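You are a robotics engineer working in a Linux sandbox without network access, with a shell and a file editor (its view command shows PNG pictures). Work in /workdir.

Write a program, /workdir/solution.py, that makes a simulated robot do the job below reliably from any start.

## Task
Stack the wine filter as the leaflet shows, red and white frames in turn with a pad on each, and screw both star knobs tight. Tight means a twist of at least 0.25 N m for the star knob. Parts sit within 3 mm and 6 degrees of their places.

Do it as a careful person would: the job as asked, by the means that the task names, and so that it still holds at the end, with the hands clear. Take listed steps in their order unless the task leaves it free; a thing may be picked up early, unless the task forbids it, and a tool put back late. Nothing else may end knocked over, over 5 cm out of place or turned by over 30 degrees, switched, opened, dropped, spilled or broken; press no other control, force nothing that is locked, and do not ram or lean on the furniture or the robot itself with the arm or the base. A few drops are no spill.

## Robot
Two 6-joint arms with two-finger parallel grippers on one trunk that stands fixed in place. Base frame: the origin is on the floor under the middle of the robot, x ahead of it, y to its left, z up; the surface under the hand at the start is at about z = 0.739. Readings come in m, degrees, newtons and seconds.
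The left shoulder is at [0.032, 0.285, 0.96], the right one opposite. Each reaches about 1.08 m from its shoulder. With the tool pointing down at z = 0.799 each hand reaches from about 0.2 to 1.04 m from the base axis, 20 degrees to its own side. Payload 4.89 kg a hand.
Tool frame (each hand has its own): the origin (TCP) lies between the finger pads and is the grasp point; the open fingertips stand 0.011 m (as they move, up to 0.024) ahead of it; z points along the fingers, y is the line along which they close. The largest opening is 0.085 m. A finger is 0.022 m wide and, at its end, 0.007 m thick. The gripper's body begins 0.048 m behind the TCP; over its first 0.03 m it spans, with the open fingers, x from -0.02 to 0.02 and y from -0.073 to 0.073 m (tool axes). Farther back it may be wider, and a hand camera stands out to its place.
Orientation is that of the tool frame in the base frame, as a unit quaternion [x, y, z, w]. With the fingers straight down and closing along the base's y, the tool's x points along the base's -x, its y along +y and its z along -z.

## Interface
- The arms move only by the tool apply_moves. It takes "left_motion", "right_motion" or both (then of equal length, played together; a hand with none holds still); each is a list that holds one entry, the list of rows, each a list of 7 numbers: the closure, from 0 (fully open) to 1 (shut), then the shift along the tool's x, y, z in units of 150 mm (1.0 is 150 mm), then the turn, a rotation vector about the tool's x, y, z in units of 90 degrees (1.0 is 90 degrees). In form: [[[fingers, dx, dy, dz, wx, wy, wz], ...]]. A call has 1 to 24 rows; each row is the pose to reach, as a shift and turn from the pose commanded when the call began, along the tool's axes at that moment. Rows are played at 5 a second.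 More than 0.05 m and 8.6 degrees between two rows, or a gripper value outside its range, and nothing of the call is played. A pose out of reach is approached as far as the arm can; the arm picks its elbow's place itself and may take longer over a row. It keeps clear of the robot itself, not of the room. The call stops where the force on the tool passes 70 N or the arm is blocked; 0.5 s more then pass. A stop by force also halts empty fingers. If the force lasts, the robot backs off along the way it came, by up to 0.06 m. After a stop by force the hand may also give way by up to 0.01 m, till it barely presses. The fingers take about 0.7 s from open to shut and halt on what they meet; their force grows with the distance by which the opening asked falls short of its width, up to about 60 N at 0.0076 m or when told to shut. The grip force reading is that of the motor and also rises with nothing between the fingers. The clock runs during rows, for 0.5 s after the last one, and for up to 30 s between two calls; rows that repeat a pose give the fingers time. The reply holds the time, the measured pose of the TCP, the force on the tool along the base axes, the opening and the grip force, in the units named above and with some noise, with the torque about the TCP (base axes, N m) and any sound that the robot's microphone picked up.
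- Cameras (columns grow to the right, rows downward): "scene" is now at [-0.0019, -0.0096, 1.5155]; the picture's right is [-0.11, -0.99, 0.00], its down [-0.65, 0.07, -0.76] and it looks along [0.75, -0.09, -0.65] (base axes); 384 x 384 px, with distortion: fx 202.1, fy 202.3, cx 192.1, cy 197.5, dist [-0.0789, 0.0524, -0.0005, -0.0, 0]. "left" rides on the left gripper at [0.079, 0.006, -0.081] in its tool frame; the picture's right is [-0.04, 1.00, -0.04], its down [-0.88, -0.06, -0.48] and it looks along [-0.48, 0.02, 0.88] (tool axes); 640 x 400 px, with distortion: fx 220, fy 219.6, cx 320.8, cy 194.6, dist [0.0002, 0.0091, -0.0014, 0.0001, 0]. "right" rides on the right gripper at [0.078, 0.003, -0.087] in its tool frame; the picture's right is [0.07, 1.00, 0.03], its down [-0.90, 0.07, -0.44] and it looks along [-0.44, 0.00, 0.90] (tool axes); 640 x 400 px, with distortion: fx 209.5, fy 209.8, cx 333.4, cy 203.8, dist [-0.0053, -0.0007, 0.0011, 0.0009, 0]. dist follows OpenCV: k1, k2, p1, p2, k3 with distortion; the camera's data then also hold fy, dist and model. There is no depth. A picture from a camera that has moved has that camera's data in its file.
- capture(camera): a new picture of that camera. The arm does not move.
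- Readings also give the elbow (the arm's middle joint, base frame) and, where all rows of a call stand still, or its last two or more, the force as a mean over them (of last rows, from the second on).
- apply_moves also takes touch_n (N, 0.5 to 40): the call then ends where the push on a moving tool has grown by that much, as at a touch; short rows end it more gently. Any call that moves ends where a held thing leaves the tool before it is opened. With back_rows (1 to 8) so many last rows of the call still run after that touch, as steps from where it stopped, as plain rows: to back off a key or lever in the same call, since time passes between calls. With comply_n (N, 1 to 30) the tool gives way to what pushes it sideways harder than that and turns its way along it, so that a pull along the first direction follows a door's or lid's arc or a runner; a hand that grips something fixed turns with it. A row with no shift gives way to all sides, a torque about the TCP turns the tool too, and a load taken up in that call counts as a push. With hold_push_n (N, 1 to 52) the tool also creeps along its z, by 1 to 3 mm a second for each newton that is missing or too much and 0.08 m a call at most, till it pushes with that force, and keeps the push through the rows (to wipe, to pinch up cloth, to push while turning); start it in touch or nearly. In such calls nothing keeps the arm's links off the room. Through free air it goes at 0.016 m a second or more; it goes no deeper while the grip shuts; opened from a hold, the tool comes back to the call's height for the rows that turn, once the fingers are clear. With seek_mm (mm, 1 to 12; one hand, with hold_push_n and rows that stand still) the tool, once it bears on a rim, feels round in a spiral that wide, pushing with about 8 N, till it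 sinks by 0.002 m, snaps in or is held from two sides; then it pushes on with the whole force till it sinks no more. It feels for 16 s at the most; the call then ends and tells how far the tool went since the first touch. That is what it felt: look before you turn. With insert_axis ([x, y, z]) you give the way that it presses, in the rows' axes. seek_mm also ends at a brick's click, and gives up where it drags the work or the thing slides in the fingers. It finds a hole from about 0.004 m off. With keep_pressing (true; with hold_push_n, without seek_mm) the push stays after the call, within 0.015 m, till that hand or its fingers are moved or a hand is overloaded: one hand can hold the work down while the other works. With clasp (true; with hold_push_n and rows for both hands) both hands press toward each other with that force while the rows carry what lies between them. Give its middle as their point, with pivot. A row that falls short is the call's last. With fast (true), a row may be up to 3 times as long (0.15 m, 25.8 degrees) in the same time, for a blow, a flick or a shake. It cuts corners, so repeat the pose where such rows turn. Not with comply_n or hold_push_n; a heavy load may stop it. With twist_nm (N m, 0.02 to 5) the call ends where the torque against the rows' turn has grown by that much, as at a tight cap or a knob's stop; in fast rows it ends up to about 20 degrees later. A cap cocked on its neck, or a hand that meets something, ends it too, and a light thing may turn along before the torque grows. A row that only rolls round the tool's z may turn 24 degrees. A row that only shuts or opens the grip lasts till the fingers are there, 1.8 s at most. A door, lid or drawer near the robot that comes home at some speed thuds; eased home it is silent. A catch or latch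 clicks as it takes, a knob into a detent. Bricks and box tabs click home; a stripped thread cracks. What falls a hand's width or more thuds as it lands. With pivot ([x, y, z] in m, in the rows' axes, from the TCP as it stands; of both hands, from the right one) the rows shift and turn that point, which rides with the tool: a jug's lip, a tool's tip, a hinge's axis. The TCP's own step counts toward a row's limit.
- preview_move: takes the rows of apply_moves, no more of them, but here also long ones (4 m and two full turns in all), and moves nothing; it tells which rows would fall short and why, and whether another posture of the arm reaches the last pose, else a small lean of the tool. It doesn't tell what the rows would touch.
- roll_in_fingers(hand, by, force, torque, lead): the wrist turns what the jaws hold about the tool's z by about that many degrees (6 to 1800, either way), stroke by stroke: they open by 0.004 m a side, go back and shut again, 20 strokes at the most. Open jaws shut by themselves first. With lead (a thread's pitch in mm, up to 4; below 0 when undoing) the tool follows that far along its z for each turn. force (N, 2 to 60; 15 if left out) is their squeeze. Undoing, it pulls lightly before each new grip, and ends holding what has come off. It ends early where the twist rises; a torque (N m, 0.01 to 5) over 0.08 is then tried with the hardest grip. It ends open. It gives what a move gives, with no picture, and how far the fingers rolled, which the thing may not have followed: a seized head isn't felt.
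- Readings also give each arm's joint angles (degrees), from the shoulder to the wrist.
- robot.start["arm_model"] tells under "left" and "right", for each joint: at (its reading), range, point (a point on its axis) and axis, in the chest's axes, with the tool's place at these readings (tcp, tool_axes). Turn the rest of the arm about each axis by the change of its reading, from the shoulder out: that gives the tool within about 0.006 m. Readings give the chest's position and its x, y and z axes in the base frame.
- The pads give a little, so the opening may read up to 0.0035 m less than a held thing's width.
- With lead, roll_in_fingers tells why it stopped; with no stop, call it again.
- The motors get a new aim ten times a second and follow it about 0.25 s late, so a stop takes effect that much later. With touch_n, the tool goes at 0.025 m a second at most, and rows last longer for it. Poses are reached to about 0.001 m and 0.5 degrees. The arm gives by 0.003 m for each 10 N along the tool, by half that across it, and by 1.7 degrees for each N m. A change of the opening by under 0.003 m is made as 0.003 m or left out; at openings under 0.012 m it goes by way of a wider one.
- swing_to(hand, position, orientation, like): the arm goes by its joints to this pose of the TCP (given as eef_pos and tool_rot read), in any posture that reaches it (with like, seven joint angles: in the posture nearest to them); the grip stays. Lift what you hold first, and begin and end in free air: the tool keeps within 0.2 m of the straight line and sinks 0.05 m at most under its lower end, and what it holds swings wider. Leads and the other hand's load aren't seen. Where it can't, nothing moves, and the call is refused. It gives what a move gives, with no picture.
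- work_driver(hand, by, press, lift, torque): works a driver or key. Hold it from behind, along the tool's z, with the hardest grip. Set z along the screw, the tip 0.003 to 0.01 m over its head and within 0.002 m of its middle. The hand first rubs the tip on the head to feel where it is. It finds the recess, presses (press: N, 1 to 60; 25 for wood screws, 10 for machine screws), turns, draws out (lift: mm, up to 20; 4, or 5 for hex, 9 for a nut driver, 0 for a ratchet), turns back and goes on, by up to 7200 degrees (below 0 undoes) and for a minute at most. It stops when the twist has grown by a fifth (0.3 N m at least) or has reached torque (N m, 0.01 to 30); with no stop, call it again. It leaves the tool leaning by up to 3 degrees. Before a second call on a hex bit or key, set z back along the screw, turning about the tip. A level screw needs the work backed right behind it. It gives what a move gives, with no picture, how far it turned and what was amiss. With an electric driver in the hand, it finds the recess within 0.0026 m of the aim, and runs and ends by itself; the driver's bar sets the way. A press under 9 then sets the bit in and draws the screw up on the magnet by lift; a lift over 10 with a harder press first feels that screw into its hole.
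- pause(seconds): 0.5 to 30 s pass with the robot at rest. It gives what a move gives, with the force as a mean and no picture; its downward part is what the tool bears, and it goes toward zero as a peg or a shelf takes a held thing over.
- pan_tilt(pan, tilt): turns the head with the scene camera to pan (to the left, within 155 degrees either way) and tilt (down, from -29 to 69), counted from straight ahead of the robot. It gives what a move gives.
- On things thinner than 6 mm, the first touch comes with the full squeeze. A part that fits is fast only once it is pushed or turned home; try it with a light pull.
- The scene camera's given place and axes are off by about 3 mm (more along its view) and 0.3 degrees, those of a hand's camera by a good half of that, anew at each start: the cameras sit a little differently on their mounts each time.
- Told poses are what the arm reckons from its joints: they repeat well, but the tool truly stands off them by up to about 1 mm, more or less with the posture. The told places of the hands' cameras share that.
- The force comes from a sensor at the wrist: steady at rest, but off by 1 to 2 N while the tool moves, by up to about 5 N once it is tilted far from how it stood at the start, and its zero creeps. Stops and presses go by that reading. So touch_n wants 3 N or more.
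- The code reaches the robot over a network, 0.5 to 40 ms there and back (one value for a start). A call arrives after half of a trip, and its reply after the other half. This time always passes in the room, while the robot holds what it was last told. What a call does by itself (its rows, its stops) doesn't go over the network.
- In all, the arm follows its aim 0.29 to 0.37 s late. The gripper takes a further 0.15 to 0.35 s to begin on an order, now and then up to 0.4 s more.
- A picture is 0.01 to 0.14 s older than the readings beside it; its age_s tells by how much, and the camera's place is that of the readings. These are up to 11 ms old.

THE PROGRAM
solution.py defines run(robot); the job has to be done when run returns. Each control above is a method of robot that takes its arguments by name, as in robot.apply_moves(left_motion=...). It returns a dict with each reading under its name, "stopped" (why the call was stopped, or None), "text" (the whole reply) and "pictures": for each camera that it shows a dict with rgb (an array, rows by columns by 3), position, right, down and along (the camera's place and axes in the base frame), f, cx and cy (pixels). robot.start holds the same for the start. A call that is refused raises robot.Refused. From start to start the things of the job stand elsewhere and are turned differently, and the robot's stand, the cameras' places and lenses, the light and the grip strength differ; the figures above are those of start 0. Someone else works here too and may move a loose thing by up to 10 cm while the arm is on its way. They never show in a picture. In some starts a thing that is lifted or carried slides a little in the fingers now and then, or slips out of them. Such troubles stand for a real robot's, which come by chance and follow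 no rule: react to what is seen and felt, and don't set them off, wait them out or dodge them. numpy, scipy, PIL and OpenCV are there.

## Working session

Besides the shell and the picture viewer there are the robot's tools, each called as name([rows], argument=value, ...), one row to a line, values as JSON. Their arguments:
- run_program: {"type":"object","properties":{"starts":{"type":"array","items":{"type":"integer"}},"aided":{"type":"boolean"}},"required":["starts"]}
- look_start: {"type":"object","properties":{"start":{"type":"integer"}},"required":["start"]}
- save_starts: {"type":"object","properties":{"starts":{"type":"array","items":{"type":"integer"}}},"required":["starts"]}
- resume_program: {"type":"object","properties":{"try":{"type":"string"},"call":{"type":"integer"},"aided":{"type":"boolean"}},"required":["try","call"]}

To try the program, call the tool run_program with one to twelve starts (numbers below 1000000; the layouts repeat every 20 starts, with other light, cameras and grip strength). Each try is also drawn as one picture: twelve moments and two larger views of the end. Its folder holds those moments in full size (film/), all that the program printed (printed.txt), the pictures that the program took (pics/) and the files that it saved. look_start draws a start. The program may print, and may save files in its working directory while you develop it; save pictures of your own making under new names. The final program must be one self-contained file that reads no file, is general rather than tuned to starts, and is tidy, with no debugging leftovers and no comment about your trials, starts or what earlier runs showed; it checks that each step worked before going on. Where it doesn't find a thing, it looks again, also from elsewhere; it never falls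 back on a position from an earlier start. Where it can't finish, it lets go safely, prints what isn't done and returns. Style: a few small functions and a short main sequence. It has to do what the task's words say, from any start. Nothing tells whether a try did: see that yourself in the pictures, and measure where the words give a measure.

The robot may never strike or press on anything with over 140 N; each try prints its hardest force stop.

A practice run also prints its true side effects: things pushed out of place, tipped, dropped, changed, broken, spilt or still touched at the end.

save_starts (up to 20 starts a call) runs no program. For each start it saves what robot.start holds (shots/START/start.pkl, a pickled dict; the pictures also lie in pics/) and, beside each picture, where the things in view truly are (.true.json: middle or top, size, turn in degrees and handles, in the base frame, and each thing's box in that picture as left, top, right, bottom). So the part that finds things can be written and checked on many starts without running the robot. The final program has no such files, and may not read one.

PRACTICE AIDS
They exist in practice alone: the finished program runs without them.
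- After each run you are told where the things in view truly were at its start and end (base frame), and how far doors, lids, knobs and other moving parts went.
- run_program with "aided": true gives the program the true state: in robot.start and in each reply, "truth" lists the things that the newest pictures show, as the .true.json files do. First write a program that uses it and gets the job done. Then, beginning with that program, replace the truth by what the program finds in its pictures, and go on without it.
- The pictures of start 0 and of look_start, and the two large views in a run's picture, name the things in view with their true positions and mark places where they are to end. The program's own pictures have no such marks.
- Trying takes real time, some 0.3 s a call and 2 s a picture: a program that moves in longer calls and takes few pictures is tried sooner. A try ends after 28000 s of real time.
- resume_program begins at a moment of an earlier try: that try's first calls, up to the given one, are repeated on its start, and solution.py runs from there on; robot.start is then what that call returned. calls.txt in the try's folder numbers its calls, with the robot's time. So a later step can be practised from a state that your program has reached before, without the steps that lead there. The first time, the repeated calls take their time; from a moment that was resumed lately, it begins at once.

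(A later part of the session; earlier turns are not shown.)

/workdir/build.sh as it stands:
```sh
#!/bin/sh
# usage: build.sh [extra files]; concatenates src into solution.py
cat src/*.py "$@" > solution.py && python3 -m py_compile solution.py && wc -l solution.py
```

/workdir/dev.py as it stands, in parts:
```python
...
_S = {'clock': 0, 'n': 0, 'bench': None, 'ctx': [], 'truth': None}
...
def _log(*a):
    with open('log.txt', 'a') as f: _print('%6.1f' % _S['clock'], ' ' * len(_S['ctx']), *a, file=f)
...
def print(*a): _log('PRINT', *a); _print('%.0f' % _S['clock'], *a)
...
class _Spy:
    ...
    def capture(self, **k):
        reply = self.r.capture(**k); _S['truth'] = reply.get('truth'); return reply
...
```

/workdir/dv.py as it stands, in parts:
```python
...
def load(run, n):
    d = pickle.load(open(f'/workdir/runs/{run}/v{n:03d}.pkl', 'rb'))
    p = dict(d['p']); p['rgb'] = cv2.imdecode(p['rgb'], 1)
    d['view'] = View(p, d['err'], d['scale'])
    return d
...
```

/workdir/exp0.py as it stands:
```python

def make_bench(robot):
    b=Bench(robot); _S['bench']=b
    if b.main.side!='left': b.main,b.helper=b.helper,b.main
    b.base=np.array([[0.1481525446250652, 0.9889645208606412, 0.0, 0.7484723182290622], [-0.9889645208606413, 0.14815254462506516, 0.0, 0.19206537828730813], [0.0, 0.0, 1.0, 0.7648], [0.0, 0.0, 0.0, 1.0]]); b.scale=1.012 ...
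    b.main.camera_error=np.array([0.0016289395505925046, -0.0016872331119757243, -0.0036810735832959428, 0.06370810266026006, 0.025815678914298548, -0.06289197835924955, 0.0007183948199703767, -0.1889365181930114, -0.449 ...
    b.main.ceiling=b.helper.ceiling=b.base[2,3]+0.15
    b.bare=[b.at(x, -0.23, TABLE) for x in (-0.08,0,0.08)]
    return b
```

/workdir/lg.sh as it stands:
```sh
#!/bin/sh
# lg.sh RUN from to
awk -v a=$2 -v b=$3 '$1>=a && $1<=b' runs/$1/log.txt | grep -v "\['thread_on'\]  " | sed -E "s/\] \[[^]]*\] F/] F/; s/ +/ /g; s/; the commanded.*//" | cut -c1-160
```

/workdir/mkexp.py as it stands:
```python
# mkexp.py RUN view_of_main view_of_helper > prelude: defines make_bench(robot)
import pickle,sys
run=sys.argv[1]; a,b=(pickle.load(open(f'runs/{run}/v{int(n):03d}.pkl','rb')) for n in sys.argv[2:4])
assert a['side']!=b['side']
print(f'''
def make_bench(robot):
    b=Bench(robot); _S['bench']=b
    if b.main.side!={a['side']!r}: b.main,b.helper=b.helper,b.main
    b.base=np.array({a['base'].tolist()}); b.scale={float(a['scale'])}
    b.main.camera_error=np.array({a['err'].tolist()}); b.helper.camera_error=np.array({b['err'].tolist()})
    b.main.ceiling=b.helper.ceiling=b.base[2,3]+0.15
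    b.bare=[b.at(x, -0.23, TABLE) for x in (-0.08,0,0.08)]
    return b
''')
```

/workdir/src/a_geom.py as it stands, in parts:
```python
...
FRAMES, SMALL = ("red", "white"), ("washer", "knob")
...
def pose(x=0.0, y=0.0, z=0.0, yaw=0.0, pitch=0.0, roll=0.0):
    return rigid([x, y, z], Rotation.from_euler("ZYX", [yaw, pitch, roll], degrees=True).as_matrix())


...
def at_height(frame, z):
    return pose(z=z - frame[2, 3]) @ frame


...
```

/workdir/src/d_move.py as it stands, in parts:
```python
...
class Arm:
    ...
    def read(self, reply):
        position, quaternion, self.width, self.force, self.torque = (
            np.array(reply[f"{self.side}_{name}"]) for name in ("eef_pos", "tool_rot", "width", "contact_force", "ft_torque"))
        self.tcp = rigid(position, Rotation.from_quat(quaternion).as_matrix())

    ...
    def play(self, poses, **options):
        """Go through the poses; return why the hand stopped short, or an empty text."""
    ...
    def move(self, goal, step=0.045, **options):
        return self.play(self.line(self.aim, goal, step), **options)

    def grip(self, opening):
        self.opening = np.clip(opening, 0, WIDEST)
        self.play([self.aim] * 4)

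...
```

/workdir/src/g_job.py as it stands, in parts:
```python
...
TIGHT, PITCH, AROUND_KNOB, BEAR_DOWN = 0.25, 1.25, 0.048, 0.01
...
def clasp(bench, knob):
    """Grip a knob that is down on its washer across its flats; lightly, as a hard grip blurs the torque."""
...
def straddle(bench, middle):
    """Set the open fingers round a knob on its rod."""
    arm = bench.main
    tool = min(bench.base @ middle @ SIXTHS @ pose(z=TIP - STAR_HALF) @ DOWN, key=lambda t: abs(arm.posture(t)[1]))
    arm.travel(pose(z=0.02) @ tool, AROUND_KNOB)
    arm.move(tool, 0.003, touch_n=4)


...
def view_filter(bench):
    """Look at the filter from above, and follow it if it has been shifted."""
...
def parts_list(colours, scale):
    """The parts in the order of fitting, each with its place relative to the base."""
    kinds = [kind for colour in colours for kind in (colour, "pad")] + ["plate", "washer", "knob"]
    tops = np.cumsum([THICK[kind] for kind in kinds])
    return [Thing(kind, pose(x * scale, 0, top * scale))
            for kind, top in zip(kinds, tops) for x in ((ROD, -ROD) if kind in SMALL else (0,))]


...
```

View /workdir/m.png

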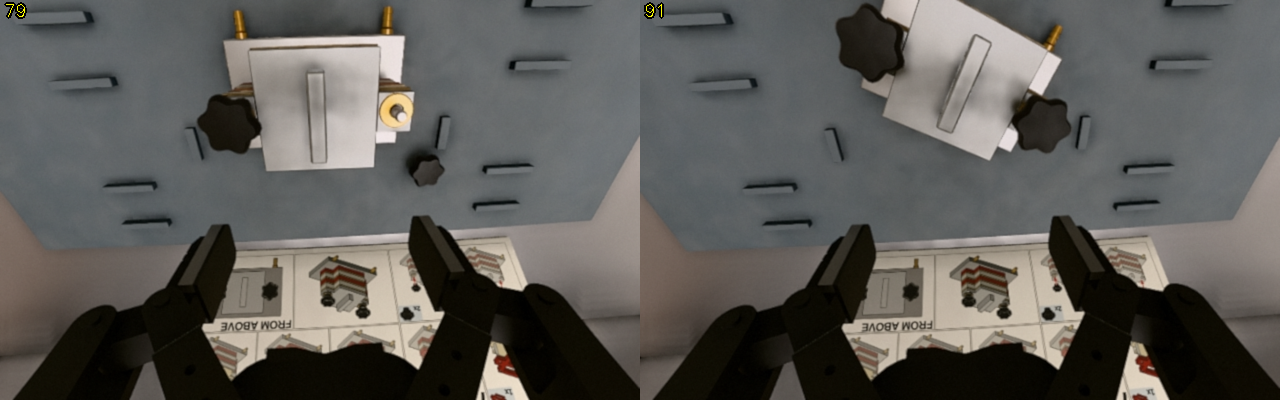

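```bash
cd /workdir && python3 - <<'EOF'
import pickle
d=pickle.load(open('runs/019_start63/v087.pkl','rb'))
print([t for t in d['truth'] if 'knob' in str(t.get('name', t))][:1])
EOF
python3 - <<'EOF'
import re
for s in (67,69,79,74):
    L=[l for l in open(f'/workdir/runs/023_start{s}/log.txt') if re.search(r"\['wrench'\].* T \[",l)]
    T=[float(re.search(r" T \[([^\]]*)\]",l).group(1).split()[2]) for l in L]
    i=next(i for i in range(1,len(T)) if T[i]>0.45 or 'TOUCH' in L[i])
    for l in L[i-2:i+1]: print(s,re.sub(' +',' ',l.strip()).replace(". l ['wrench']","").replace(". r ['wrench']",""))
EOF
```

```text
[{'name': 'star knob', 'centre': [0.754, 0.139, 0.848], 'size': [0.036, 0.031, 0.025], 'yaw': 110.0, 'tilt': 0, 'foot_top_z': [0.835, 0.861]}]
67 1003.7  [ 55.1 -0. 105.6] lag [ 0.4 -0. 5.2] [-0.2 -0.1 0.5] F [ 0.7 -0.9 12.1] w 0.0333 T [-0.16 0.06 0.26] yaw 97.5
67 1005.1  [ 55. -0. 105.4] lag [ 0.3 -0. 5. ] [-0.3 -0. 0.5] F [-1.1 -2.5 12.1] w 0.0333 T [-0.09 -0.07 0.25] yaw 93.6
67 1007.0  [ 54.6 0. 104.7] lag [-0.1 0. 4.3] [-0.2 -0.1 0.9] F [-1.4 -1.5 8.7] w 0.034 T [-0.21 -0.17 0.5 ] yaw 89.9
69 966.9  [ 53.8 0.6 102.1] lag [-0.2 0.6 3. ] [-0.3 0.1 0.7] F [1.6 3.1 8.4] w 0.0343 T [0.06 0.16 0.31] yaw 178.5
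69 968.7  [ 53.9 0.6 101.7] lag [-0.1 0.6 2.6] [-0.3 -0.1 0.7] F [0.7 3.2 7.1] w 0.0347 T [0.08 0.16 0.31] yaw 174.5
69 970.5  [ 54. 0.7 101.2] lag [0. 0.7 2.1] [-0. -0.1 0.7] F [0. 3.9 3. ] w 0.0347 T [0.09 0.01 0.5 ] yaw 170.5
79 1011.4  [ 51.5 -0.1 102.9] lag [ 0.2 -0.1 8.4] [-0.2 -0.3 0.2] F [-2.5 -2.3 16.2] w 0.0311 T [0.04 0.27 0.19] yaw 164.3
79 1013.2  [ 51.6 0. 102.8] lag [0.4 0. 8.3] [-0. -0.2 0.4] F [-2.8 -2.2 16. ] w 0.0311 T [-0.03 0.27 0.23] yaw 160.4
79 1014.7  TOUCH [ 51.6 0.1 102.7] lag [0. 0. 0.] [ 0. -0. -0.] F [0.6 0.6 1.6] w 0.0315 T [0.08 0.09 0.04] yaw 158.4
74 935.0  [51.1 0.7 99.6] lag [0.5 0.7 6.2] [ 0.1 -0.3 0.5] F [ 1.2 0.3 11. ] w 0.0309 T [-0.08 -0.03 0.24] yaw 111.2
74 936.5  [51.1 0.7 99.5] lag [0.5 0.7 6.1] [-0.1 -0.3 0.6] F [ 0.3 1.3 10.3] w 0.0309 T [-0.11 0.01 0.24] yaw 107.2
74 938.8  [51. 0.6 98.8] lag [0.4 0.6 5.4] [-0.2 -0.3 1. ] F [ 1.3 1. 10.8] w 0.0316 T [-0.02 0.09 0.51] yaw 103.6
```

```bash
cd /workdir && ./lg.sh 023_start79 975 1030 | grep -v "'wrench'\] \[" | cut -c1-120; awk '$2>=975 && $2<=1003' runs/023_start79/calls.txt | tr '\n' ';'; grep -E "calibrate v" runs/023_start79/log.txt | cut -c1-60; grep -E "examine.*knob" runs/023_start79/log.txt | cut -c1-150
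```

```text
 983.8 wrench 0.0
 997.3 STOP the twist at the wrist rose to the torque asked for
 997.3 ROLL ['fingers rolled: 0.0', 'strokes: 2', 'stopped: the twist at the wrist rose to the torque asked for'] [ 51.4
 998.8 wrench> yaw 179.8
1003.0 clasp 0.0308
1014.7 STOP stopped in row 4 (left hand): the torque grew by the amount asked
1014.7 . l ['wrench'] TOUCH [ 51.6 0.1 102.7] lag [0. 0. 0.] F [0.6 0.6 1.6] w 0.0315 T [0.08 0.09 0.04] yaw 158.4
1017.4 wrench 1.0
1020.8 find_barbs v78 [-0.11 0.67 -0.7 ]
1022.6 find_barbs v79 [ 0.15 0.73 -0.02]
1024.4 find_barbs v80 [-0.16 -0.64 0.1 ]
379 975.0 s apply_moves;380 976.5 s apply_moves;381 978.2 s apply_moves;382 979.5 s apply_moves;383 981.6 s apply_moves;384 983.8 s apply_moves;385 997.3 s roll_in_fingers;386 998.8 s apply_moves;387 1000.3 s apply_moves;388 1001.1 s apply_moves;389 1003.0 s apply_moves;  46.0  calibrate v7 left [765.14  36.81 765.     0.     0. 
 715.5   examine v75 knob [-130.9  -89.4    1.3    0.     0.   113.3] -> [-130.2  -90.3    1.3    0.     0.   113.3]
1038.3   examine v83 knob [ 104.7 -135.2   -8.1    0.     0.   136. ] -> [ 105.7 -135.3   -8.1    0.     0.   136. ]
```

```bash
cd /workdir && (python3 mkexp.py 023_start79 77 1 > exp0.py || python3 mkexp.py 023_start79 77 2 > exp0.py); cat > exp1.py <<'EOF'
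def _run(robot):
    b=make_bench(robot); arm=b.main; arm.opening=AROUND_KNOB
    knob=parts_list(2*FRAMES,b.scale)[-2]
    def sweep(tag,step,count,limit,press):
        clasp(b,knob); start=arm.aim; arm.move(start@pose(z=press),0.002); T=[]
        for k in range(1,count+1):
            arm.play([start@pose(z=press,yaw=step*(k-0.5)),start@pose(z=press,yaw=step*k)]); T.append(int(round(100*arm.torque[2])))
            if arm.torque[2]>limit: break
        _log('A',tag,T,'w',arm.width,'Fz',arm.force[2])
        arm.move(at_height(arm.aim,arm.tcp[2,3]),0.003); arm.grip(AROUND_KNOB)
        tr=robot.capture(camera=arm.side).get('truth'); _log('A',[(t['name'][:9],t['yaw'],t['foot_top_z']) for t in tr if 'knob' in t['name'] or 'plate' in t['name'] or 'washer' in t['name']])
    sweep('fwd',2,30,0.45,0.01)
    sweep('back',-2,10,9,0.0)
    sweep('fwd',2,20,0.7,0.01)
    sweep('back',-3,20,9,0.0)
    sweep('fwd',3,25,0.7,0.01)
EOF
./build.sh dev.py exp0.py exp1.py
```

```text
1259 solution.py
```

resume_program(try="023_start79", call=384, aided=true)

```text
start 79: the program ran to its end; ended at 1145 s after 133 calls; force stops 0; side effects: the hand isn't clear of wf washer1; picture: runs/024_start79/film.png
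truly, at the start (base frame, m): red filter frame middle [0.685, 0.392, 0.754], turned 33.0 degrees; filter pad middle [0.686, 0.242, 0.76], turned 18.0 degrees; white filter frame middle [0.98, -0.298, 0.754], turned 148.0 degrees; filter pad middle [0.752, -0.18, 0.76], turned 7.0 degrees; red filter frame middle [0.851, 0.392, 0.754], turned 12.0 degrees; filter pad middle [0.844, 0.26, 0.76], turned -12.0 degrees; white filter frame middle [0.737, -0.33, 0.754], turned 127.0 degrees; filter pad middle [0.909, -0.152, 0.76], turned -141.0 degrees; pressure plate middle [0.925, -0.006, 0.76], turned 75.0 degrees; washer middle [0.793, 0.17, 0.757], turned -50.0 degrees; washer middle [0.829, -0.082, 0.757], turned 96.0 degrees; star knob middle [0.657, 0.153, 0.761], turned 33.0 degrees; star knob middle [0.648, -0.086, 0.751], turned -127.0 degrees; filter base middle [0.756, 0.036, 0.798], turned -81.0 degrees; grey plastic board middle [0.798, 0.042, 0.748], turned -81.0 degrees
truly, at the end (base frame, m): red filter frame middle [0.766, 0.037, 0.771], turned -82.0 degrees; filter pad middle [0.767, 0.037, 0.778], turned 98.0 degrees; white filter frame middle [0.766, 0.038, 0.816], turned -83.0 degrees; filter pad middle [0.766, 0.038, 0.793], turned -83.0 degrees; red filter frame middle [0.766, 0.036, 0.801], turned -83.0 degrees; filter pad middle [0.766, 0.038, 0.808], turned 98.0 degrees; white filter frame middle [0.766, 0.037, 0.786], turned -82.0 degrees; filter pad middle [0.766, 0.038, 0.823], turned -82.0 degrees; pressure plate middle [0.767, 0.038, 0.837], turned 97.0 degrees; washer middle [0.773, -0.013, 0.833], turned -54.0 degrees; washer middle [0.759, 0.088, 0.834], turned 89.0 degrees; star knob middle [0.773, -0.014, 0.847], turned 163.0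 degrees; star knob middle [0.648, -0.086, 0.751], turned -127.0 degrees; filter base middle [0.756, 0.036, 0.798], turned -83.0 degrees; grey plastic board middle [0.799, 0.043, 0.748], turned -81.0 degrees; wine filter leaflet middle [1.06, 0.118, 0.871], turned -83.0 degrees
```

```bash
cd /workdir; R=$(ls runs | tail -1); grep -E " (A|TEXT|clasp) " runs/$R/log.txt | sed -E 's/ +/ /g'
```

```text
 988.4 clasp 0.0311
1002.1 A fwd [19, 23, 19, 25, 22, 19, 17, 13, 14, 19, 49] w 0.0311 Fz 15.5
1005.5 A [('pressure ', 98.0, [0.824, 0.85]), ('washer', -53.0, [0.832, 0.834]), ('washer', 95.0, [0.833, 0.836]), ('star knob', 165.0, [0.834, 0.859]), ('star knob', -127.0, [0.739, 0.764])]
1020.5 clasp 0.0311
1032.1 A back [1, 1, -2, -2, -2, -6, 0, -3, -1, -3] w 0.0304 Fz 0.0
1035.2 A [('pressure ', 98.0, [0.824, 0.85]), ('washer', -53.0, [0.832, 0.834]), ('washer', 96.0, [0.833, 0.837]), ('star knob', -167.0, [0.834, 0.859]), ('star knob', -127.0, [0.739, 0.764])]
1039.4 clasp 0.0311
1064.2 A fwd [12, 11, 12, 19, 15, 19, 18, 14, 13, 16, 17, 15, 11, 16, 17, 23, 50, 45, 63, 55] w 0.0329 Fz 10.7
1067.3 A [('pressure ', 98.0, [0.824, 0.85]), ('washer', -54.0, [0.832, 0.834]), ('washer', 92.0, [0.833, 0.836]), ('star knob', 164.0, [0.834, 0.859]), ('star knob', -127.0, [0.739, 0.764])]
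1082.6 clasp 0.0308
1104.9 A back [-5, -7, -3, -5, -1, -4, -5, -1, -3, -3, -3, 1, -8, -2, -2, 2, 1, -12, -13, -12] w 0.0304 Fz 0.7
1107.6 A [('pressure ', 98.0, [0.824, 0.85]), ('washer', -54.0, [0.832, 0.834]), ('star knob', -133.0, [0.834, 0.859]), ('star knob', -127.0, [0.739, 0.764])]
1111.9 clasp 0.0304
1141.4 A fwd [11, 12, 10, 12, 14, 14, 14, 11, 18, 19, 15, 17, 16, 15, 17, 18, 15, 17, 15, 16, 15, 13, 51, 64, 72] w 0.0325 Fz 10.3
1144.9 A [('pressure ', 97.0, [0.824, 0.85]), ('washer', -54.0, [0.832, 0.834]), ('washer', 89.0, [0.833, 0.836]), ('star knob', 163.0, [0.834, 0.859]), ('star knob', -127.0, [0.739, 0.764])]
```

```bash
cd /workdir; python3 - <<'EOF'
import re,glob
for d in sorted(glob.glob('/workdir/runs/019*')+glob.glob('/workdir/runs/023*')+glob.glob('/workdir/runs/015*')):
    out=d[-2:]; y0=None
    for l in open(d+'/log.txt'):
        if 'calibrate v' in l: out+=' '+re.search(r'scale (\S+)',l).group(1)
        if re.search(r"\['start_thread'\].*T \[",l): out+=' | z%.1f'%float(re.search(r"'\] +\w* *\[([^\]]*)\]",l).group(1).split()[2])
        m=re.search(r"rolled: (\S+)', 'strokes: (\d+)",l)
        if m and float(m.group(1))>5: out+=' r%d'%float(m.group(1))
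        if 'wrench>' in l: n=0; y0=float(l.split()[-1])
        m=re.search(r"\['wrench'\].* yaw (\S+)",l)
        if m: n+=4
        if re.search(r' wrench [01]',l): out+=' w%d'%n
        if 'retighten>' in l: out+=' ;'
        if re.search(r' feel_top -?\d',l) and abs(float(l.split()[-1]))<3: out+=' top'+l.split()[-1]
    print(out)
EOF
```

```text
56 1.0381
60 0.9716 | z111.3 r840 r840 r655 w12 w12 top-0.4 | z110.3 r840 r840 r639 w12 w8 top-0.2 ; w12 ; w8
61 1.0167 | z114.1 r840 r840 r447 w12 w12 top0.2 | z114.0 r840 r840 r455 w12 r9 w8 top0.3 ; w4 ; w4
62 1.0009 | z112.9 r840 r840 r692 w60 w60 w52 top-0.2 | z113.2 r840 r840 r692 w60 w60 w40 top-0.1 ; w8 ; w8
63 1.0129 | z113.9 r840 r840 r442 w40 top0.2 | z113.6 r840 r840 r433 w32 top0.2 ; w40 ; w4
64 1.0208 | z115.4 r840 r840 r701 w60 w32 top0.3 | z115.9 r840 r840 r665 w60 w52 top0.4 ; w28 ; w4
76 1.0399 | z114.9 r840 r840 r47 w60 w52 top0.2 | z115.0 r840 r793 w60 w60 top0.5 ; w4 ; w8
65 1.0067 | z114.6 r840 r840 r643 w60 w60 w44 top-0.0 | z113.5 r840 r840 r628 w60 w60 r28 w8 top0.3 ; w8 ; w4
66 0.9701 | z108.6 r840 r785 w60 w60 w60 w8 top0.4 | z108.4 r840 r762 w28 top0.4 ; w36 ; w8
67 1.0517 | z116.0 r840 r840 r142 w60 w60 w36 top0.3 | z116.1 r840 r840 r140 w60 w56 top0.5 ; w12 ; w4
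68 0.9933
69 1.0373 | z115.7 r840 r840 r391 w60 w60 w44 top0.2 | z115.3 r840 r840 r314 w60 w56 top0.6 ; w4 ; w4
70 1.0447 | z116.5 r840 r840 r341 w60 w60 w32 top0.1 | z116.6 r840 r840 r275 w60 w60 w4 top0.2 ; w4 ; w4
71 0.9913 | z112.7 r840 r840 r635 w60 w60 w32 top0.3 | z116.1 r840 r840 r645 w40 top0.2 ; w12 ; w4
72 0.9835 | z109.7 r840 r840 r99 w60 w60 w60 w36 top0.2
73 1.0470 | z117.6 r840 r840 r754 w60 w60 w60 w8 top0.1 | z118.1 r840 r840 r716 w60 w60 w36 top0.4 ; w8 ; w28
74 0.9732 | z110.9 r840 r840 r735 w60 w60 w56 top-0.4 | z110.5 r840 r840 r739 w60 w60 r64 w4 top-0.4 ; w60 w60 w60 w60 w60 w60 w60 w60 w60 w60
77 0.9965 | z111.7 r840 r840 r502 w60 w48 top0.2 | z112.0 r840 r840 r507 w20 top0.2 ; w32 ; w4
79 0.9857 | z109.8 r840 r840 r79 w60 w60 w24 top-0.1 | z110.3 r840 r840 r27 w60 w60 w8 top0.3 ; w8 ; w4
```

```bash
cd /workdir && python3 - <<'EOF'
import pickle,glob
for run in ['015_start60','015_start61','019_start62','019_start63','019_start64','019_start76','022_start63']:
    print(run); last=None
    for f in sorted(glob.glob(f'runs/{run}/v*.pkl')):
        d=pickle.load(open(f,'rb')); zb=d['base'][2,3]; tr=d['truth'] or []
        ks=[(t['name'][:2],int(t['yaw']),t['tilt'],round(t['centre'][1],2),round((t['foot_top_z'][0]-zb)*1000,1)) for t in tr if t['name'] in('star knob','pressure plate','washer') and 0.06<t['centre'][2]-zb<0.095]
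        if any(k[0]=='st' for k in ks) and ks!=last: print('  %.0f'%d['clock'],' '.join('%s y%.2f:%d/%s z%.1f;'%(k[0],k[3],k[1],k[2],k[4]) for k in ks))
        last=ks
EOF
```

```text
015_start60
  853 pr y-0.08:91/0 z57.9; wa y-0.03:66/0 z64.9; wa y-0.13:105/0 z64.9; st y-0.13:-29/0 z75.9;
  1098 pr y-0.08:91/0 z57.9; wa y-0.03:61/0 z65.9; wa y-0.14:106/0 z64.9; st y-0.13:-97/0 z67.9;
  1127 pr y-0.08:91/0 z57.9; wa y-0.03:61/2 z65.9; wa y-0.14:106/0 z64.9; st y-0.03:-89/0 z75.9; st y-0.13:-97/0 z67.9;
  1371 pr y-0.08:91/0 z57.9; wa y-0.03:41/0 z64.9; wa y-0.14:106/0 z64.9; st y-0.03:-123/0 z67.9; st y-0.13:-80/0 z67.9;
015_start61
  697 pr y0.19:100/0 z61.1; wa y0.14:-80/0 z68.1; wa y0.24:-58/0 z68.1; st y0.14:160/0 z79.1;
  940 pr y0.19:100/0 z61.1; wa y0.24:-57/0 z69.1; st y0.14:-61/0 z71.1;
  950 pr y0.19:100/0 z61.1; wa y0.14:-80/0 z68.1; wa y0.24:-57/1 z69.1; st y0.14:-61/0 z71.1;
  955 pr y0.19:100/0 z61.1; wa y0.14:-80/0 z68.1; st y0.14:-61/0 z71.1;
  983 pr y0.19:100/0 z61.1; wa y0.24:-57/1 z69.1; st y0.14:-61/0 z71.1;
  986 pr y0.19:100/0 z61.1; wa y0.14:-80/0 z68.1; st y0.14:-61/0 z71.1;
  988 pr y0.19:100/0 z61.1; wa y0.14:-80/0 z68.1; wa y0.24:-57/1 z69.1; st y0.14:-61/0 z71.1;
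  1005 pr y0.19:100/0 z61.1; wa y0.14:-80/0 z68.1; wa y0.24:-57/2 z69.1; st y0.24:40/0 z79.1; st y0.14:-61/0 z71.1;
  1241 pr y0.19:102/0 z61.1; st y0.24:-159/0 z71.1; st y0.14:-50/0 z71.1;
  1243 pr y0.19:102/0 z61.1; wa y0.14:-79/0 z69.1; wa y0.24:-55/0 z69.1; st y0.24:-159/0 z71.1; st y0.14:-50/0 z71.1;
  1245 pr y0.19:102/0 z61.1; st y0.24:-159/0 z71.1; st y0.14:-50/0 z71.1;
019_start62
  721 pr y0.02:-84/0 z59.5; wa y-0.04:126/0 z67.5; wa y0.07:87/0 z67.5; st y-0.04:-24/0 z78.5;
  774 pr y0.02:-84/0 z59.5; wa y-0.04:126/0 z67.5; wa y0.07:87/0 z67.5; st y-0.04:-24/0 z78.5;
  1096 pr y0.01:-84/0 z59.5; wa y0.07:89/1 z68.5; st y-0.04:167/0 z69.5;
  1098 pr y0.01:-84/0 z59.5; wa y-0.04:125/0 z67.5; wa y0.07:89/1 z68.5; st y-0.04:167/0 z69.5;
  1100 pr y0.01:-84/0 z59.5; wa y0.07:89/1 z68.5; st y-0.04:167/0 z69.5;
  1110 pr y0.01:-84/1 z59.5; wa y0.07:89/0 z68.5; st y-0.04:167/0 z69.5;
  1113 pr y0.01:-84/1 z59.5; wa y-0.04:125/0 z67.5; wa y0.07:89/0 z68.5; st y-0.04:167/0 z69.5;
  1175 pr y0.01:-84/1 z59.5; wa y-0.04:125/0 z67.5; wa y0.07:89/0 z68.5; st y-0.04:167/0 z69.5; st y0.07:-144/0 z78.5;
  1179 pr y0.01:-84/0 z59.5; wa y-0.04:125/0 z67.5; wa y0.07:89/0 z68.5; st y-0.04:167/0 z69.5; st y0.07:-144/0 z78.5;
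  1183 pr y0.01:-85/1 z59.5; wa y-0.04:125/0 z67.5; wa y0.07:88/1 z68.5; st y-0.04:167/0 z69.5; st y0.07:-144/0 z78.5;
  1188 pr y0.01:-84/1 z59.5; wa y-0.04:125/1 z67.5; wa y0.07:88/1 z68.5; st y-0.04:167/0 z69.5; st y0.07:-144/0 z78.5;
  1192 pr y0.01:-84/1 z59.5; wa y-0.04:126/1 z67.5; wa y0.07:88/2 z68.5; st y-0.04:168/0 z69.5; st y0.07:-144/0 z78.5;
  1196 pr y0.01:-84/1 z59.5; wa y-0.04:126/0 z67.5; wa y0.07:88/0 z68.5; st y-0.04:168/0 z69.5; st y0.07:-144/0 z78.5;
  1199 pr y0.01:-84/1 z59.5; wa y-0.04:125/0 z67.5; wa y0.07:88/2 z68.5; st y-0.04:168/0 z69.5; st y0.07:-144/0 z78.5;
  1204 pr y0.01:-84/1 z59.5; wa y-0.04:126/0 z67.5; wa y0.07:88/1 z68.5; st y-0.04:168/0 z69.5; st y0.07:-144/0 z78.5;
  1208 pr y0.01:-84/0 z59.5; wa y-0.04:126/0 z67.5; wa y0.07:88/1 z68.5; st y-0.04:168/0 z69.5; st y0.07:-144/0 z78.5;
  1212 pr y0.01:-83/1 z59.5; wa y-0.04:126/0 z67.5; wa y0.07:89/0 z68.5; st y-0.04:169/0 z69.5; st y0.07:-144/0 z78.5;
  1226 pr y0.01:-83/0 z59.5; wa y0.07:89/1 z68.5; st y-0.04:169/0 z69.5;
  1227 pr y0.01:-83/0 z59.5; wa y-0.04:126/0 z67.5; wa y0.07:89/1 z68.5; st y-0.04:169/0 z69.5;
  1229 pr y0.01:-83/0 z59.5; wa y0.07:89/1 z68.5; st y-0.04:169/0 z69.5;
  1241 pr y0.01:-83/0 z59.5; wa y-0.04:126/0 z67.5; wa y0.07:89/1 z68.5; st y-0.04:169/0 z69.5;
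  1245 pr y0.01:-83/0 z59.5; wa y0.07:89/1 z68.5; st y-0.04:169/0 z69.5;
  1260 pr y0.01:-83/0 z59.5; wa y-0.04:126/0 z67.5; wa y0.07:89/1 z68.5; st y-0.04:169/0 z69.5;
  1264 pr y0.01:-83/0 z59.5; wa y-0.04:126/0 z67.5; wa y0.07:89/1 z68.5; st y-0.04:169/0 z69.5; st y0.07:-142/0 z78.5;
  1587 pr y0.01:-88/0 z59.5; wa y0.07:75/0 z67.5; st y-0.04:-176/0 z69.5; st y0.07:77/0 z69.5;
  1589 pr y0.01:-88/0 z59.5; wa y-0.04:121/0 z67.5; wa y0.07:75/0 z67.5; st y-0.04:-176/0 z69.5; st y0.07:77/0 z69.5;
  1590 pr y0.01:-88/0 z59.5; wa y0.07:75/0 z67.5; st y-0.04:-176/0 z69.5; st y0.07:77/0 z69.5;
019_start63
  622 pr y0.19:-82/0 z59.2; wa y0.14:-72/0 z67.2; wa y0.24:-100/0 z67.2; st y0.14:-142/0 z78.2;
  828 pr y0.19:-82/0 z60.2; wa y0.14:-72/0 z67.2; wa y0.24:-102/1 z68.2; st y0.14:69/0 z70.2;
  838 pr y0.19:-82/0 z60.2; wa y0.14:-72/0 z68.2; wa y0.24:-101/0 z68.2; st y0.14:81/0 z70.2;
  858 pr y0.19:-82/0 z60.2; wa y0.14:-72/0 z68.2; wa y0.24:-101/0 z68.2; st y0.14:83/0 z70.2;
  862 pr y0.19:-82/0 z60.2; wa y0.14:-72/0 z68.2; wa y0.24:-101/0 z68.2; st y0.14:83/0 z70.2; st y0.24:-143/0 z78.2;
  1066 pr y0.19:-82/0 z60.2; wa y0.14:-72/0 z68.2; wa y0.24:-100/0 z68.2; st y0.14:110/0 z70.2; st y0.24:79/0 z70.2;
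019_start64
  816 pr y-0.07:-99/0 z61.5; wa y-0.02:62/0 z69.5; wa y-0.13:-99/0 z69.5; st y-0.13:-99/0 z80.5;
  1080 pr y-0.07:-99/0 z61.5; wa y-0.02:61/0 z70.5; wa y-0.13:-99/0 z69.5; st y-0.13:-178/0 z71.5;
  1082 pr y-0.07:-99/0 z61.5; wa y-0.02:61/0 z69.5; wa y-0.13:-99/0 z69.5; st y-0.13:-177/0 z71.5;
  1093 pr y-0.07:-99/0 z61.5; wa y-0.02:61/1 z70.5; wa y-0.13:-99/0 z69.5; st y-0.13:-177/0 z71.5;
  1107 pr y-0.07:-99/0 z61.5; wa y-0.13:-99/0 z69.5; st y-0.13:-177/0 z71.5;
  1110 pr y-0.07:-99/0 z61.5; wa y-0.02:61/1 z70.5; wa y-0.13:-99/0 z69.5; st y-0.13:-177/0 z71.5;
  1142 pr y-0.07:-99/0 z61.5; wa y-0.02:61/1 z70.5; wa y-0.13:-99/0 z69.5; st y-0.13:-175/0 z71.5;
  1165 pr y-0.07:-99/0 z61.5; wa y-0.02:61/2 z69.5; wa y-0.13:-99/0 z69.5; st y-0.02:22/0 z80.5; st y-0.13:-174/0 z71.5;
  1430 pr y-0.07:-99/0 z61.5; wa y-0.02:49/0 z69.5; wa y-0.12:-99/0 z69.5; st y-0.02:-29/0 z71.5; st y-0.13:-153/0 z71.5;
019_start76
  694 pr y-0.14:86/0 z60.5; wa y-0.09:78/0 z68.5; wa y-0.19:-94/0 z68.5; st y-0.19:-154/0 z78.5;
  742 pr y-0.14:86/0 z60.5; wa y-0.08:78/0 z68.5; wa y-0.19:-94/0 z68.5; st y-0.19:-154/1 z79.5;
  972 pr y-0.14:86/0 z60.5; wa y-0.09:78/0 z69.5; st y-0.19:43/0 z71.5;
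  980 pr y-0.14:86/0 z60.5; wa y-0.09:78/1 z69.5; wa y-0.19:-94/0 z68.5; st y-0.19:44/0 z71.5;
  983 pr y-0.14:86/0 z60.5; wa y-0.09:78/2 z70.5; wa y-0.19:-94/0 z68.5; st y-0.19:44/0 z71.5;
  985 pr y-0.14:86/0 z60.5; wa y-0.09:78/1 z70.5; wa y-0.19:-94/0 z68.5; st y-0.19:45/0 z71.5;
  989 pr y-0.14:86/0 z60.5; wa y-0.09:78/3 z69.5; wa y-0.19:-94/0 z68.5; st y-0.19:45/0 z71.5;
  991 pr y-0.14:86/0 z60.5; wa y-0.09:78/1 z69.5; wa y-0.19:-94/0 z68.5; st y-0.19:46/0 z71.5;
  1008 pr y-0.14:86/0 z60.5; wa y-0.09:79/0 z69.5; st y-0.19:47/0 z71.5;
  1019 pr y-0.14:86/0 z60.5; wa y-0.09:79/0 z69.5; wa y-0.19:-94/0 z68.5; st y-0.19:47/0 z71.5;
  1061 pr y-0.14:86/0 z60.5; wa y-0.09:79/0 z69.5; st y-0.19:47/0 z71.5;
  1064 pr y-0.14:86/0 z60.5; wa y-0.09:79/0 z69.5; wa y-0.19:-94/0 z68.5; st y-0.19:47/0 z71.5;
  1069 pr y-0.14:86/0 z60.5; wa y-0.09:79/0 z69.5; st y-0.19:47/0 z71.5;
  1073 pr y-0.14:86/0 z60.5; wa y-0.19:-94/0 z68.5; st y-0.19:47/0 z71.5;
  1080 pr y-0.14:86/0 z60.5; st y-0.19:47/0 z71.5;
  1084 pr y-0.14:86/0 z60.5; wa y-0.09:79/0 z69.5; st y-0.19:47/0 z71.5;
  1089 pr y-0.14:86/0 z60.5; wa y-0.09:79/0 z69.5; wa y-0.19:-94/0 z68.5; st y-0.19:47/0 z71.5;
  1102 pr y-0.14:86/1 z60.5; wa y-0.09:79/1 z70.5; wa y-0.19:-94/1 z68.5; st y-0.19:49/0 z71.5;
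  1107 pr y-0.14:86/1 z60.5; wa y-0.09:79/2 z69.5; wa y-0.19:-94/1 z68.5; st y-0.08:-94/0 z79.5; st y-0.19:50/0 z71.5;
  1327 pr y-0.14:85/0 z61.5; st y-0.08:147/0 z71.5; st y-0.19:70/0 z71.5;
  1329 pr y-0.14:85/0 z61.5; wa y-0.08:62/0 z69.5; wa y-0.19:-95/0 z69.5; st y-0.08:147/0 z71.5; st y-0.19:70/0 z71.5;
  1331 pr y-0.14:85/0 z61.5; st y-0.08:147/0 z71.5; st y-0.19:70/0 z71.5;
022_start63
  1128 pr y0.19:-83/0 z60.2; wa y0.14:-73/0 z68.2; st y0.14:78/0 z70.2; st y0.24:77/0 z70.2;
  1130 pr y0.19:-83/0 z60.2; wa y0.14:-73/0 z68.2; wa y0.24:-101/0 z68.2; st y0.14:78/0 z70.2; st y0.24:77/0 z70.2;
  1132 pr y0.19:-83/0 z60.2; wa y0.14:-73/0 z68.2; st y0.14:78/0 z70.2; st y0.24:77/0 z70.2;
  1361 pr y0.19:-83/0 z60.2; wa y0.14:-73/0 z68.2; wa y0.24:-101/0 z68.2; st y0.14:114/0 z70.2; st y0.24:119/0 z78.2;
  1581 pr y0.19:-82/0 z60.2; wa y0.14:-73/0 z68.2; st y0.14:115/0 z70.2; st y0.24:-29/0 z70.2;
  1583 pr y0.19:-82/0 z60.2; wa y0.14:-73/0 z68.2; wa y0.24:-101/0 z68.2; st y0.14:115/0 z70.2; st y0.24:-29/0 z70.2;
  1585 pr y0.19:-82/0 z60.2; wa y0.14:-73/0 z68.2; st y0.14:115/0 z70.2; st y0.24:-29/0 z70.2;
```

```bash
cd /workdir; python3 mkexp.py 019_start63 87 1 > exp0.py || python3 mkexp.py 019_start63 87 3 > exp0.py; cat > exp1.py <<'EOF'
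def _run(robot):
    b=make_bench(robot); arm=b.main
    view_filter(b)
    knob=parts_list(2*FRAMES,b.scale)[-1]; knob.pose=knob.pose@pose(yaw=100.6)
    straddle(b,knob.pose); t0=_S['clock']
    for stroke in range(6):
        clasp(b,knob); start=arm.aim; arm.move(start@pose(z=0.01),0.002); T=[]; a=0
        for k in range(30):
            if arm.torque[2]<0.66: a+=float(np.clip((0.7-arm.torque[2])*4,0.5,2))
            arm.play([start@pose(z=0.01,yaw=a)]); T.append(int(round(100*arm.torque[2])))
        R=[]
        for s in (1,2,3):
            arm.read(robot.pause(seconds=s)); R.append(float(arm.torque[2]))
        _log('A','turned %.1f'%a,T,'relax',R,'w',arm.width,'Fz',arm.force[2])
        arm.move(at_height(arm.aim,arm.tcp[2,3]),0.003); arm.grip(AROUND_KNOB)
        tr=robot.capture(camera=arm.side).get('truth'); _log('A',[(t['name'][:9],t['yaw']) for t in tr if 'knob' in t['name'] or 'plate' in t['name']])
        if R[-1]>0.5: break
EOF
./build.sh dev.py exp0.py exp1.py
```

```text
1260 solution.py
```

resume_program(try="019_start63", call=403, aided=true)

```text
start 63: the program ran to its end; ended at 1455 s after 278 calls; force stops 0; side effects: the hand isn't clear of wf knob2; picture: runs/025_start63/film.png
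truly, at the start (base frame, m): red filter frame middle [0.639, 0.539, 0.752], turned -46.0 degrees; filter pad middle [0.672, 0.39, 0.758], turned -9.0 degrees; white filter frame middle [1.01, -0.156, 0.748], turned -77.0 degrees; filter pad middle [0.728, -0.027, 0.758], turned -16.0 degrees; red filter frame middle [0.822, 0.593, 0.75], turned 42.0 degrees; filter pad middle [0.824, 0.421, 0.758], turned 11.0 degrees; white filter frame middle [0.752, -0.169, 0.752], turned -164.0 degrees; filter pad middle [0.89, -0.006, 0.758], turned 12.0 degrees; pressure plate middle [0.878, 0.129, 0.759], turned -87.0 degrees; washer middle [0.773, 0.322, 0.755], turned -74.0 degrees; washer middle [0.809, 0.068, 0.755], turned -99.0 degrees; star knob middle [0.673, 0.311, 0.759], turned -144.0 degrees; star knob middle [0.669, 0.044, 0.759], turned -142.0 degrees; filter base middle [0.736, 0.19, 0.798], turned -81.0 degrees; grey plastic board middle [0.779, 0.197, 0.746], turned -81.0 degrees
truly, at the end (base frame, m): red filter frame middle [0.75, 0.191, 0.769], turned -85.0 degrees; filter pad middle [0.75, 0.19, 0.777], turned 95.0 degrees; white filter frame middle [0.75, 0.191, 0.815], turned 95.0 degrees; filter pad middle [0.75, 0.192, 0.792], turned 95.0 degrees; red filter frame middle [0.75, 0.19, 0.8], turned -85.0 degrees; filter pad middle [0.75, 0.19, 0.808], turned 95.0 degrees; white filter frame middle [0.75, 0.19, 0.785], turned 95.0 degrees; filter pad middle [0.75, 0.191, 0.823], turned -85.0 degrees; pressure plate middle [0.749, 0.191, 0.837], turned -85.0 degrees; washer middle [0.754, 0.138, 0.834], turned -75.0 degrees; washer middle [0.746, 0.243, 0.834], turned -104.0 degrees; star knob middle [0.754, 0.138, 0.848], turned 76.0 degrees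; star knob middle [0.745, 0.243, 0.848], turned 25.0 degrees; filter base middle [0.74, 0.19, 0.798], turned -85.0 degrees; grey plastic board middle [0.781, 0.196, 0.746], turned -82.0 degrees; wine filter leaflet middle [1.05, 0.245, 0.87], turned -80.0 degrees
```

```bash
cd /workdir; R=$(ls runs | tail -1); grep -E " (A|TEXT|clasp) " runs/$R/log.txt | sed -E 's/ +/ /g; s/,//g'
```

```text
1139.9 clasp 0.0316
1176.1 A turned 18.2 [41 52 52 49 54 53 61 52 64 57 52 61 60 61 57 61 69 49 68 44 64 57 61 57 60 58 63 68 58 60] relax [0.41 0.27 0.2] w 0.032 Fz 18.7
1179.3 A [('pressure ' -83.0) ('star knob' 78.0) ('star knob' 63.0)]
1193.6 clasp 0.0316
1230.8 A turned 17.2 [28 43 55 58 57 58 70 52 55 66 49 50 62 66 48 63 73 61 67 47 66 56 61 62 59 61 76 61 45 48] relax [0.34 0.28 0.22] w 0.0328 Fz 18.6
1234.9 A [('pressure ' -83.0) ('star knob' 78.0) ('star knob' 54.0)]
1248.9 clasp 0.0316
1286.6 A turned 15.4 [19 57 57 60 60 71 59 44 67 48 71 54 65 64 72 52 71 51 68 57 59 68 58 64 66 53 68 55 63 50] relax [0.36 0.32 0.25] w 0.0324 Fz 18.8
1290.0 A [('pressure ' -84.0) ('star knob' 77.0) ('star knob' 45.0)]
1304.5 clasp 0.0316
1341.0 A turned 18.2 [9 35 51 54 52 62 60 61 58 58 61 72 57 60 55 62 61 65 60 56 76 54 61 58 64 72 60 49 80 63] relax [0.44 0.35 0.29] w 0.0335 Fz 17.3
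1345.1 A [('pressure ' -84.0) ('star knob' 77.0) ('star knob' 37.0)]
1360.6 clasp 0.0316
1397.0 A turned 16.9 [26 40 50 54 61 60 56 64 59 59 67 55 65 64 57 68 61 51 65 57 61 68 57 62 68 51 66 52 67 66] relax [0.45 0.35 0.34] w 0.0335 Fz 15.6
1400.2 A [('pressure ' -85.0) ('star knob' 77.0) ('star knob' 31.0)]
1414.4 clasp 0.0316
1451.2 A turned 16.0 [21 41 57 54 57 64 61 57 65 63 65 62 66 52 61 64 74 59 61 68 54 60 74 61 68 55 69 51 71 61] relax [0.47 0.34 0.32] w 0.0335 Fz 15.4
1455.0 A [('pressure ' -85.0) ('star knob' 76.0) ('star knob' 25.0)]
```

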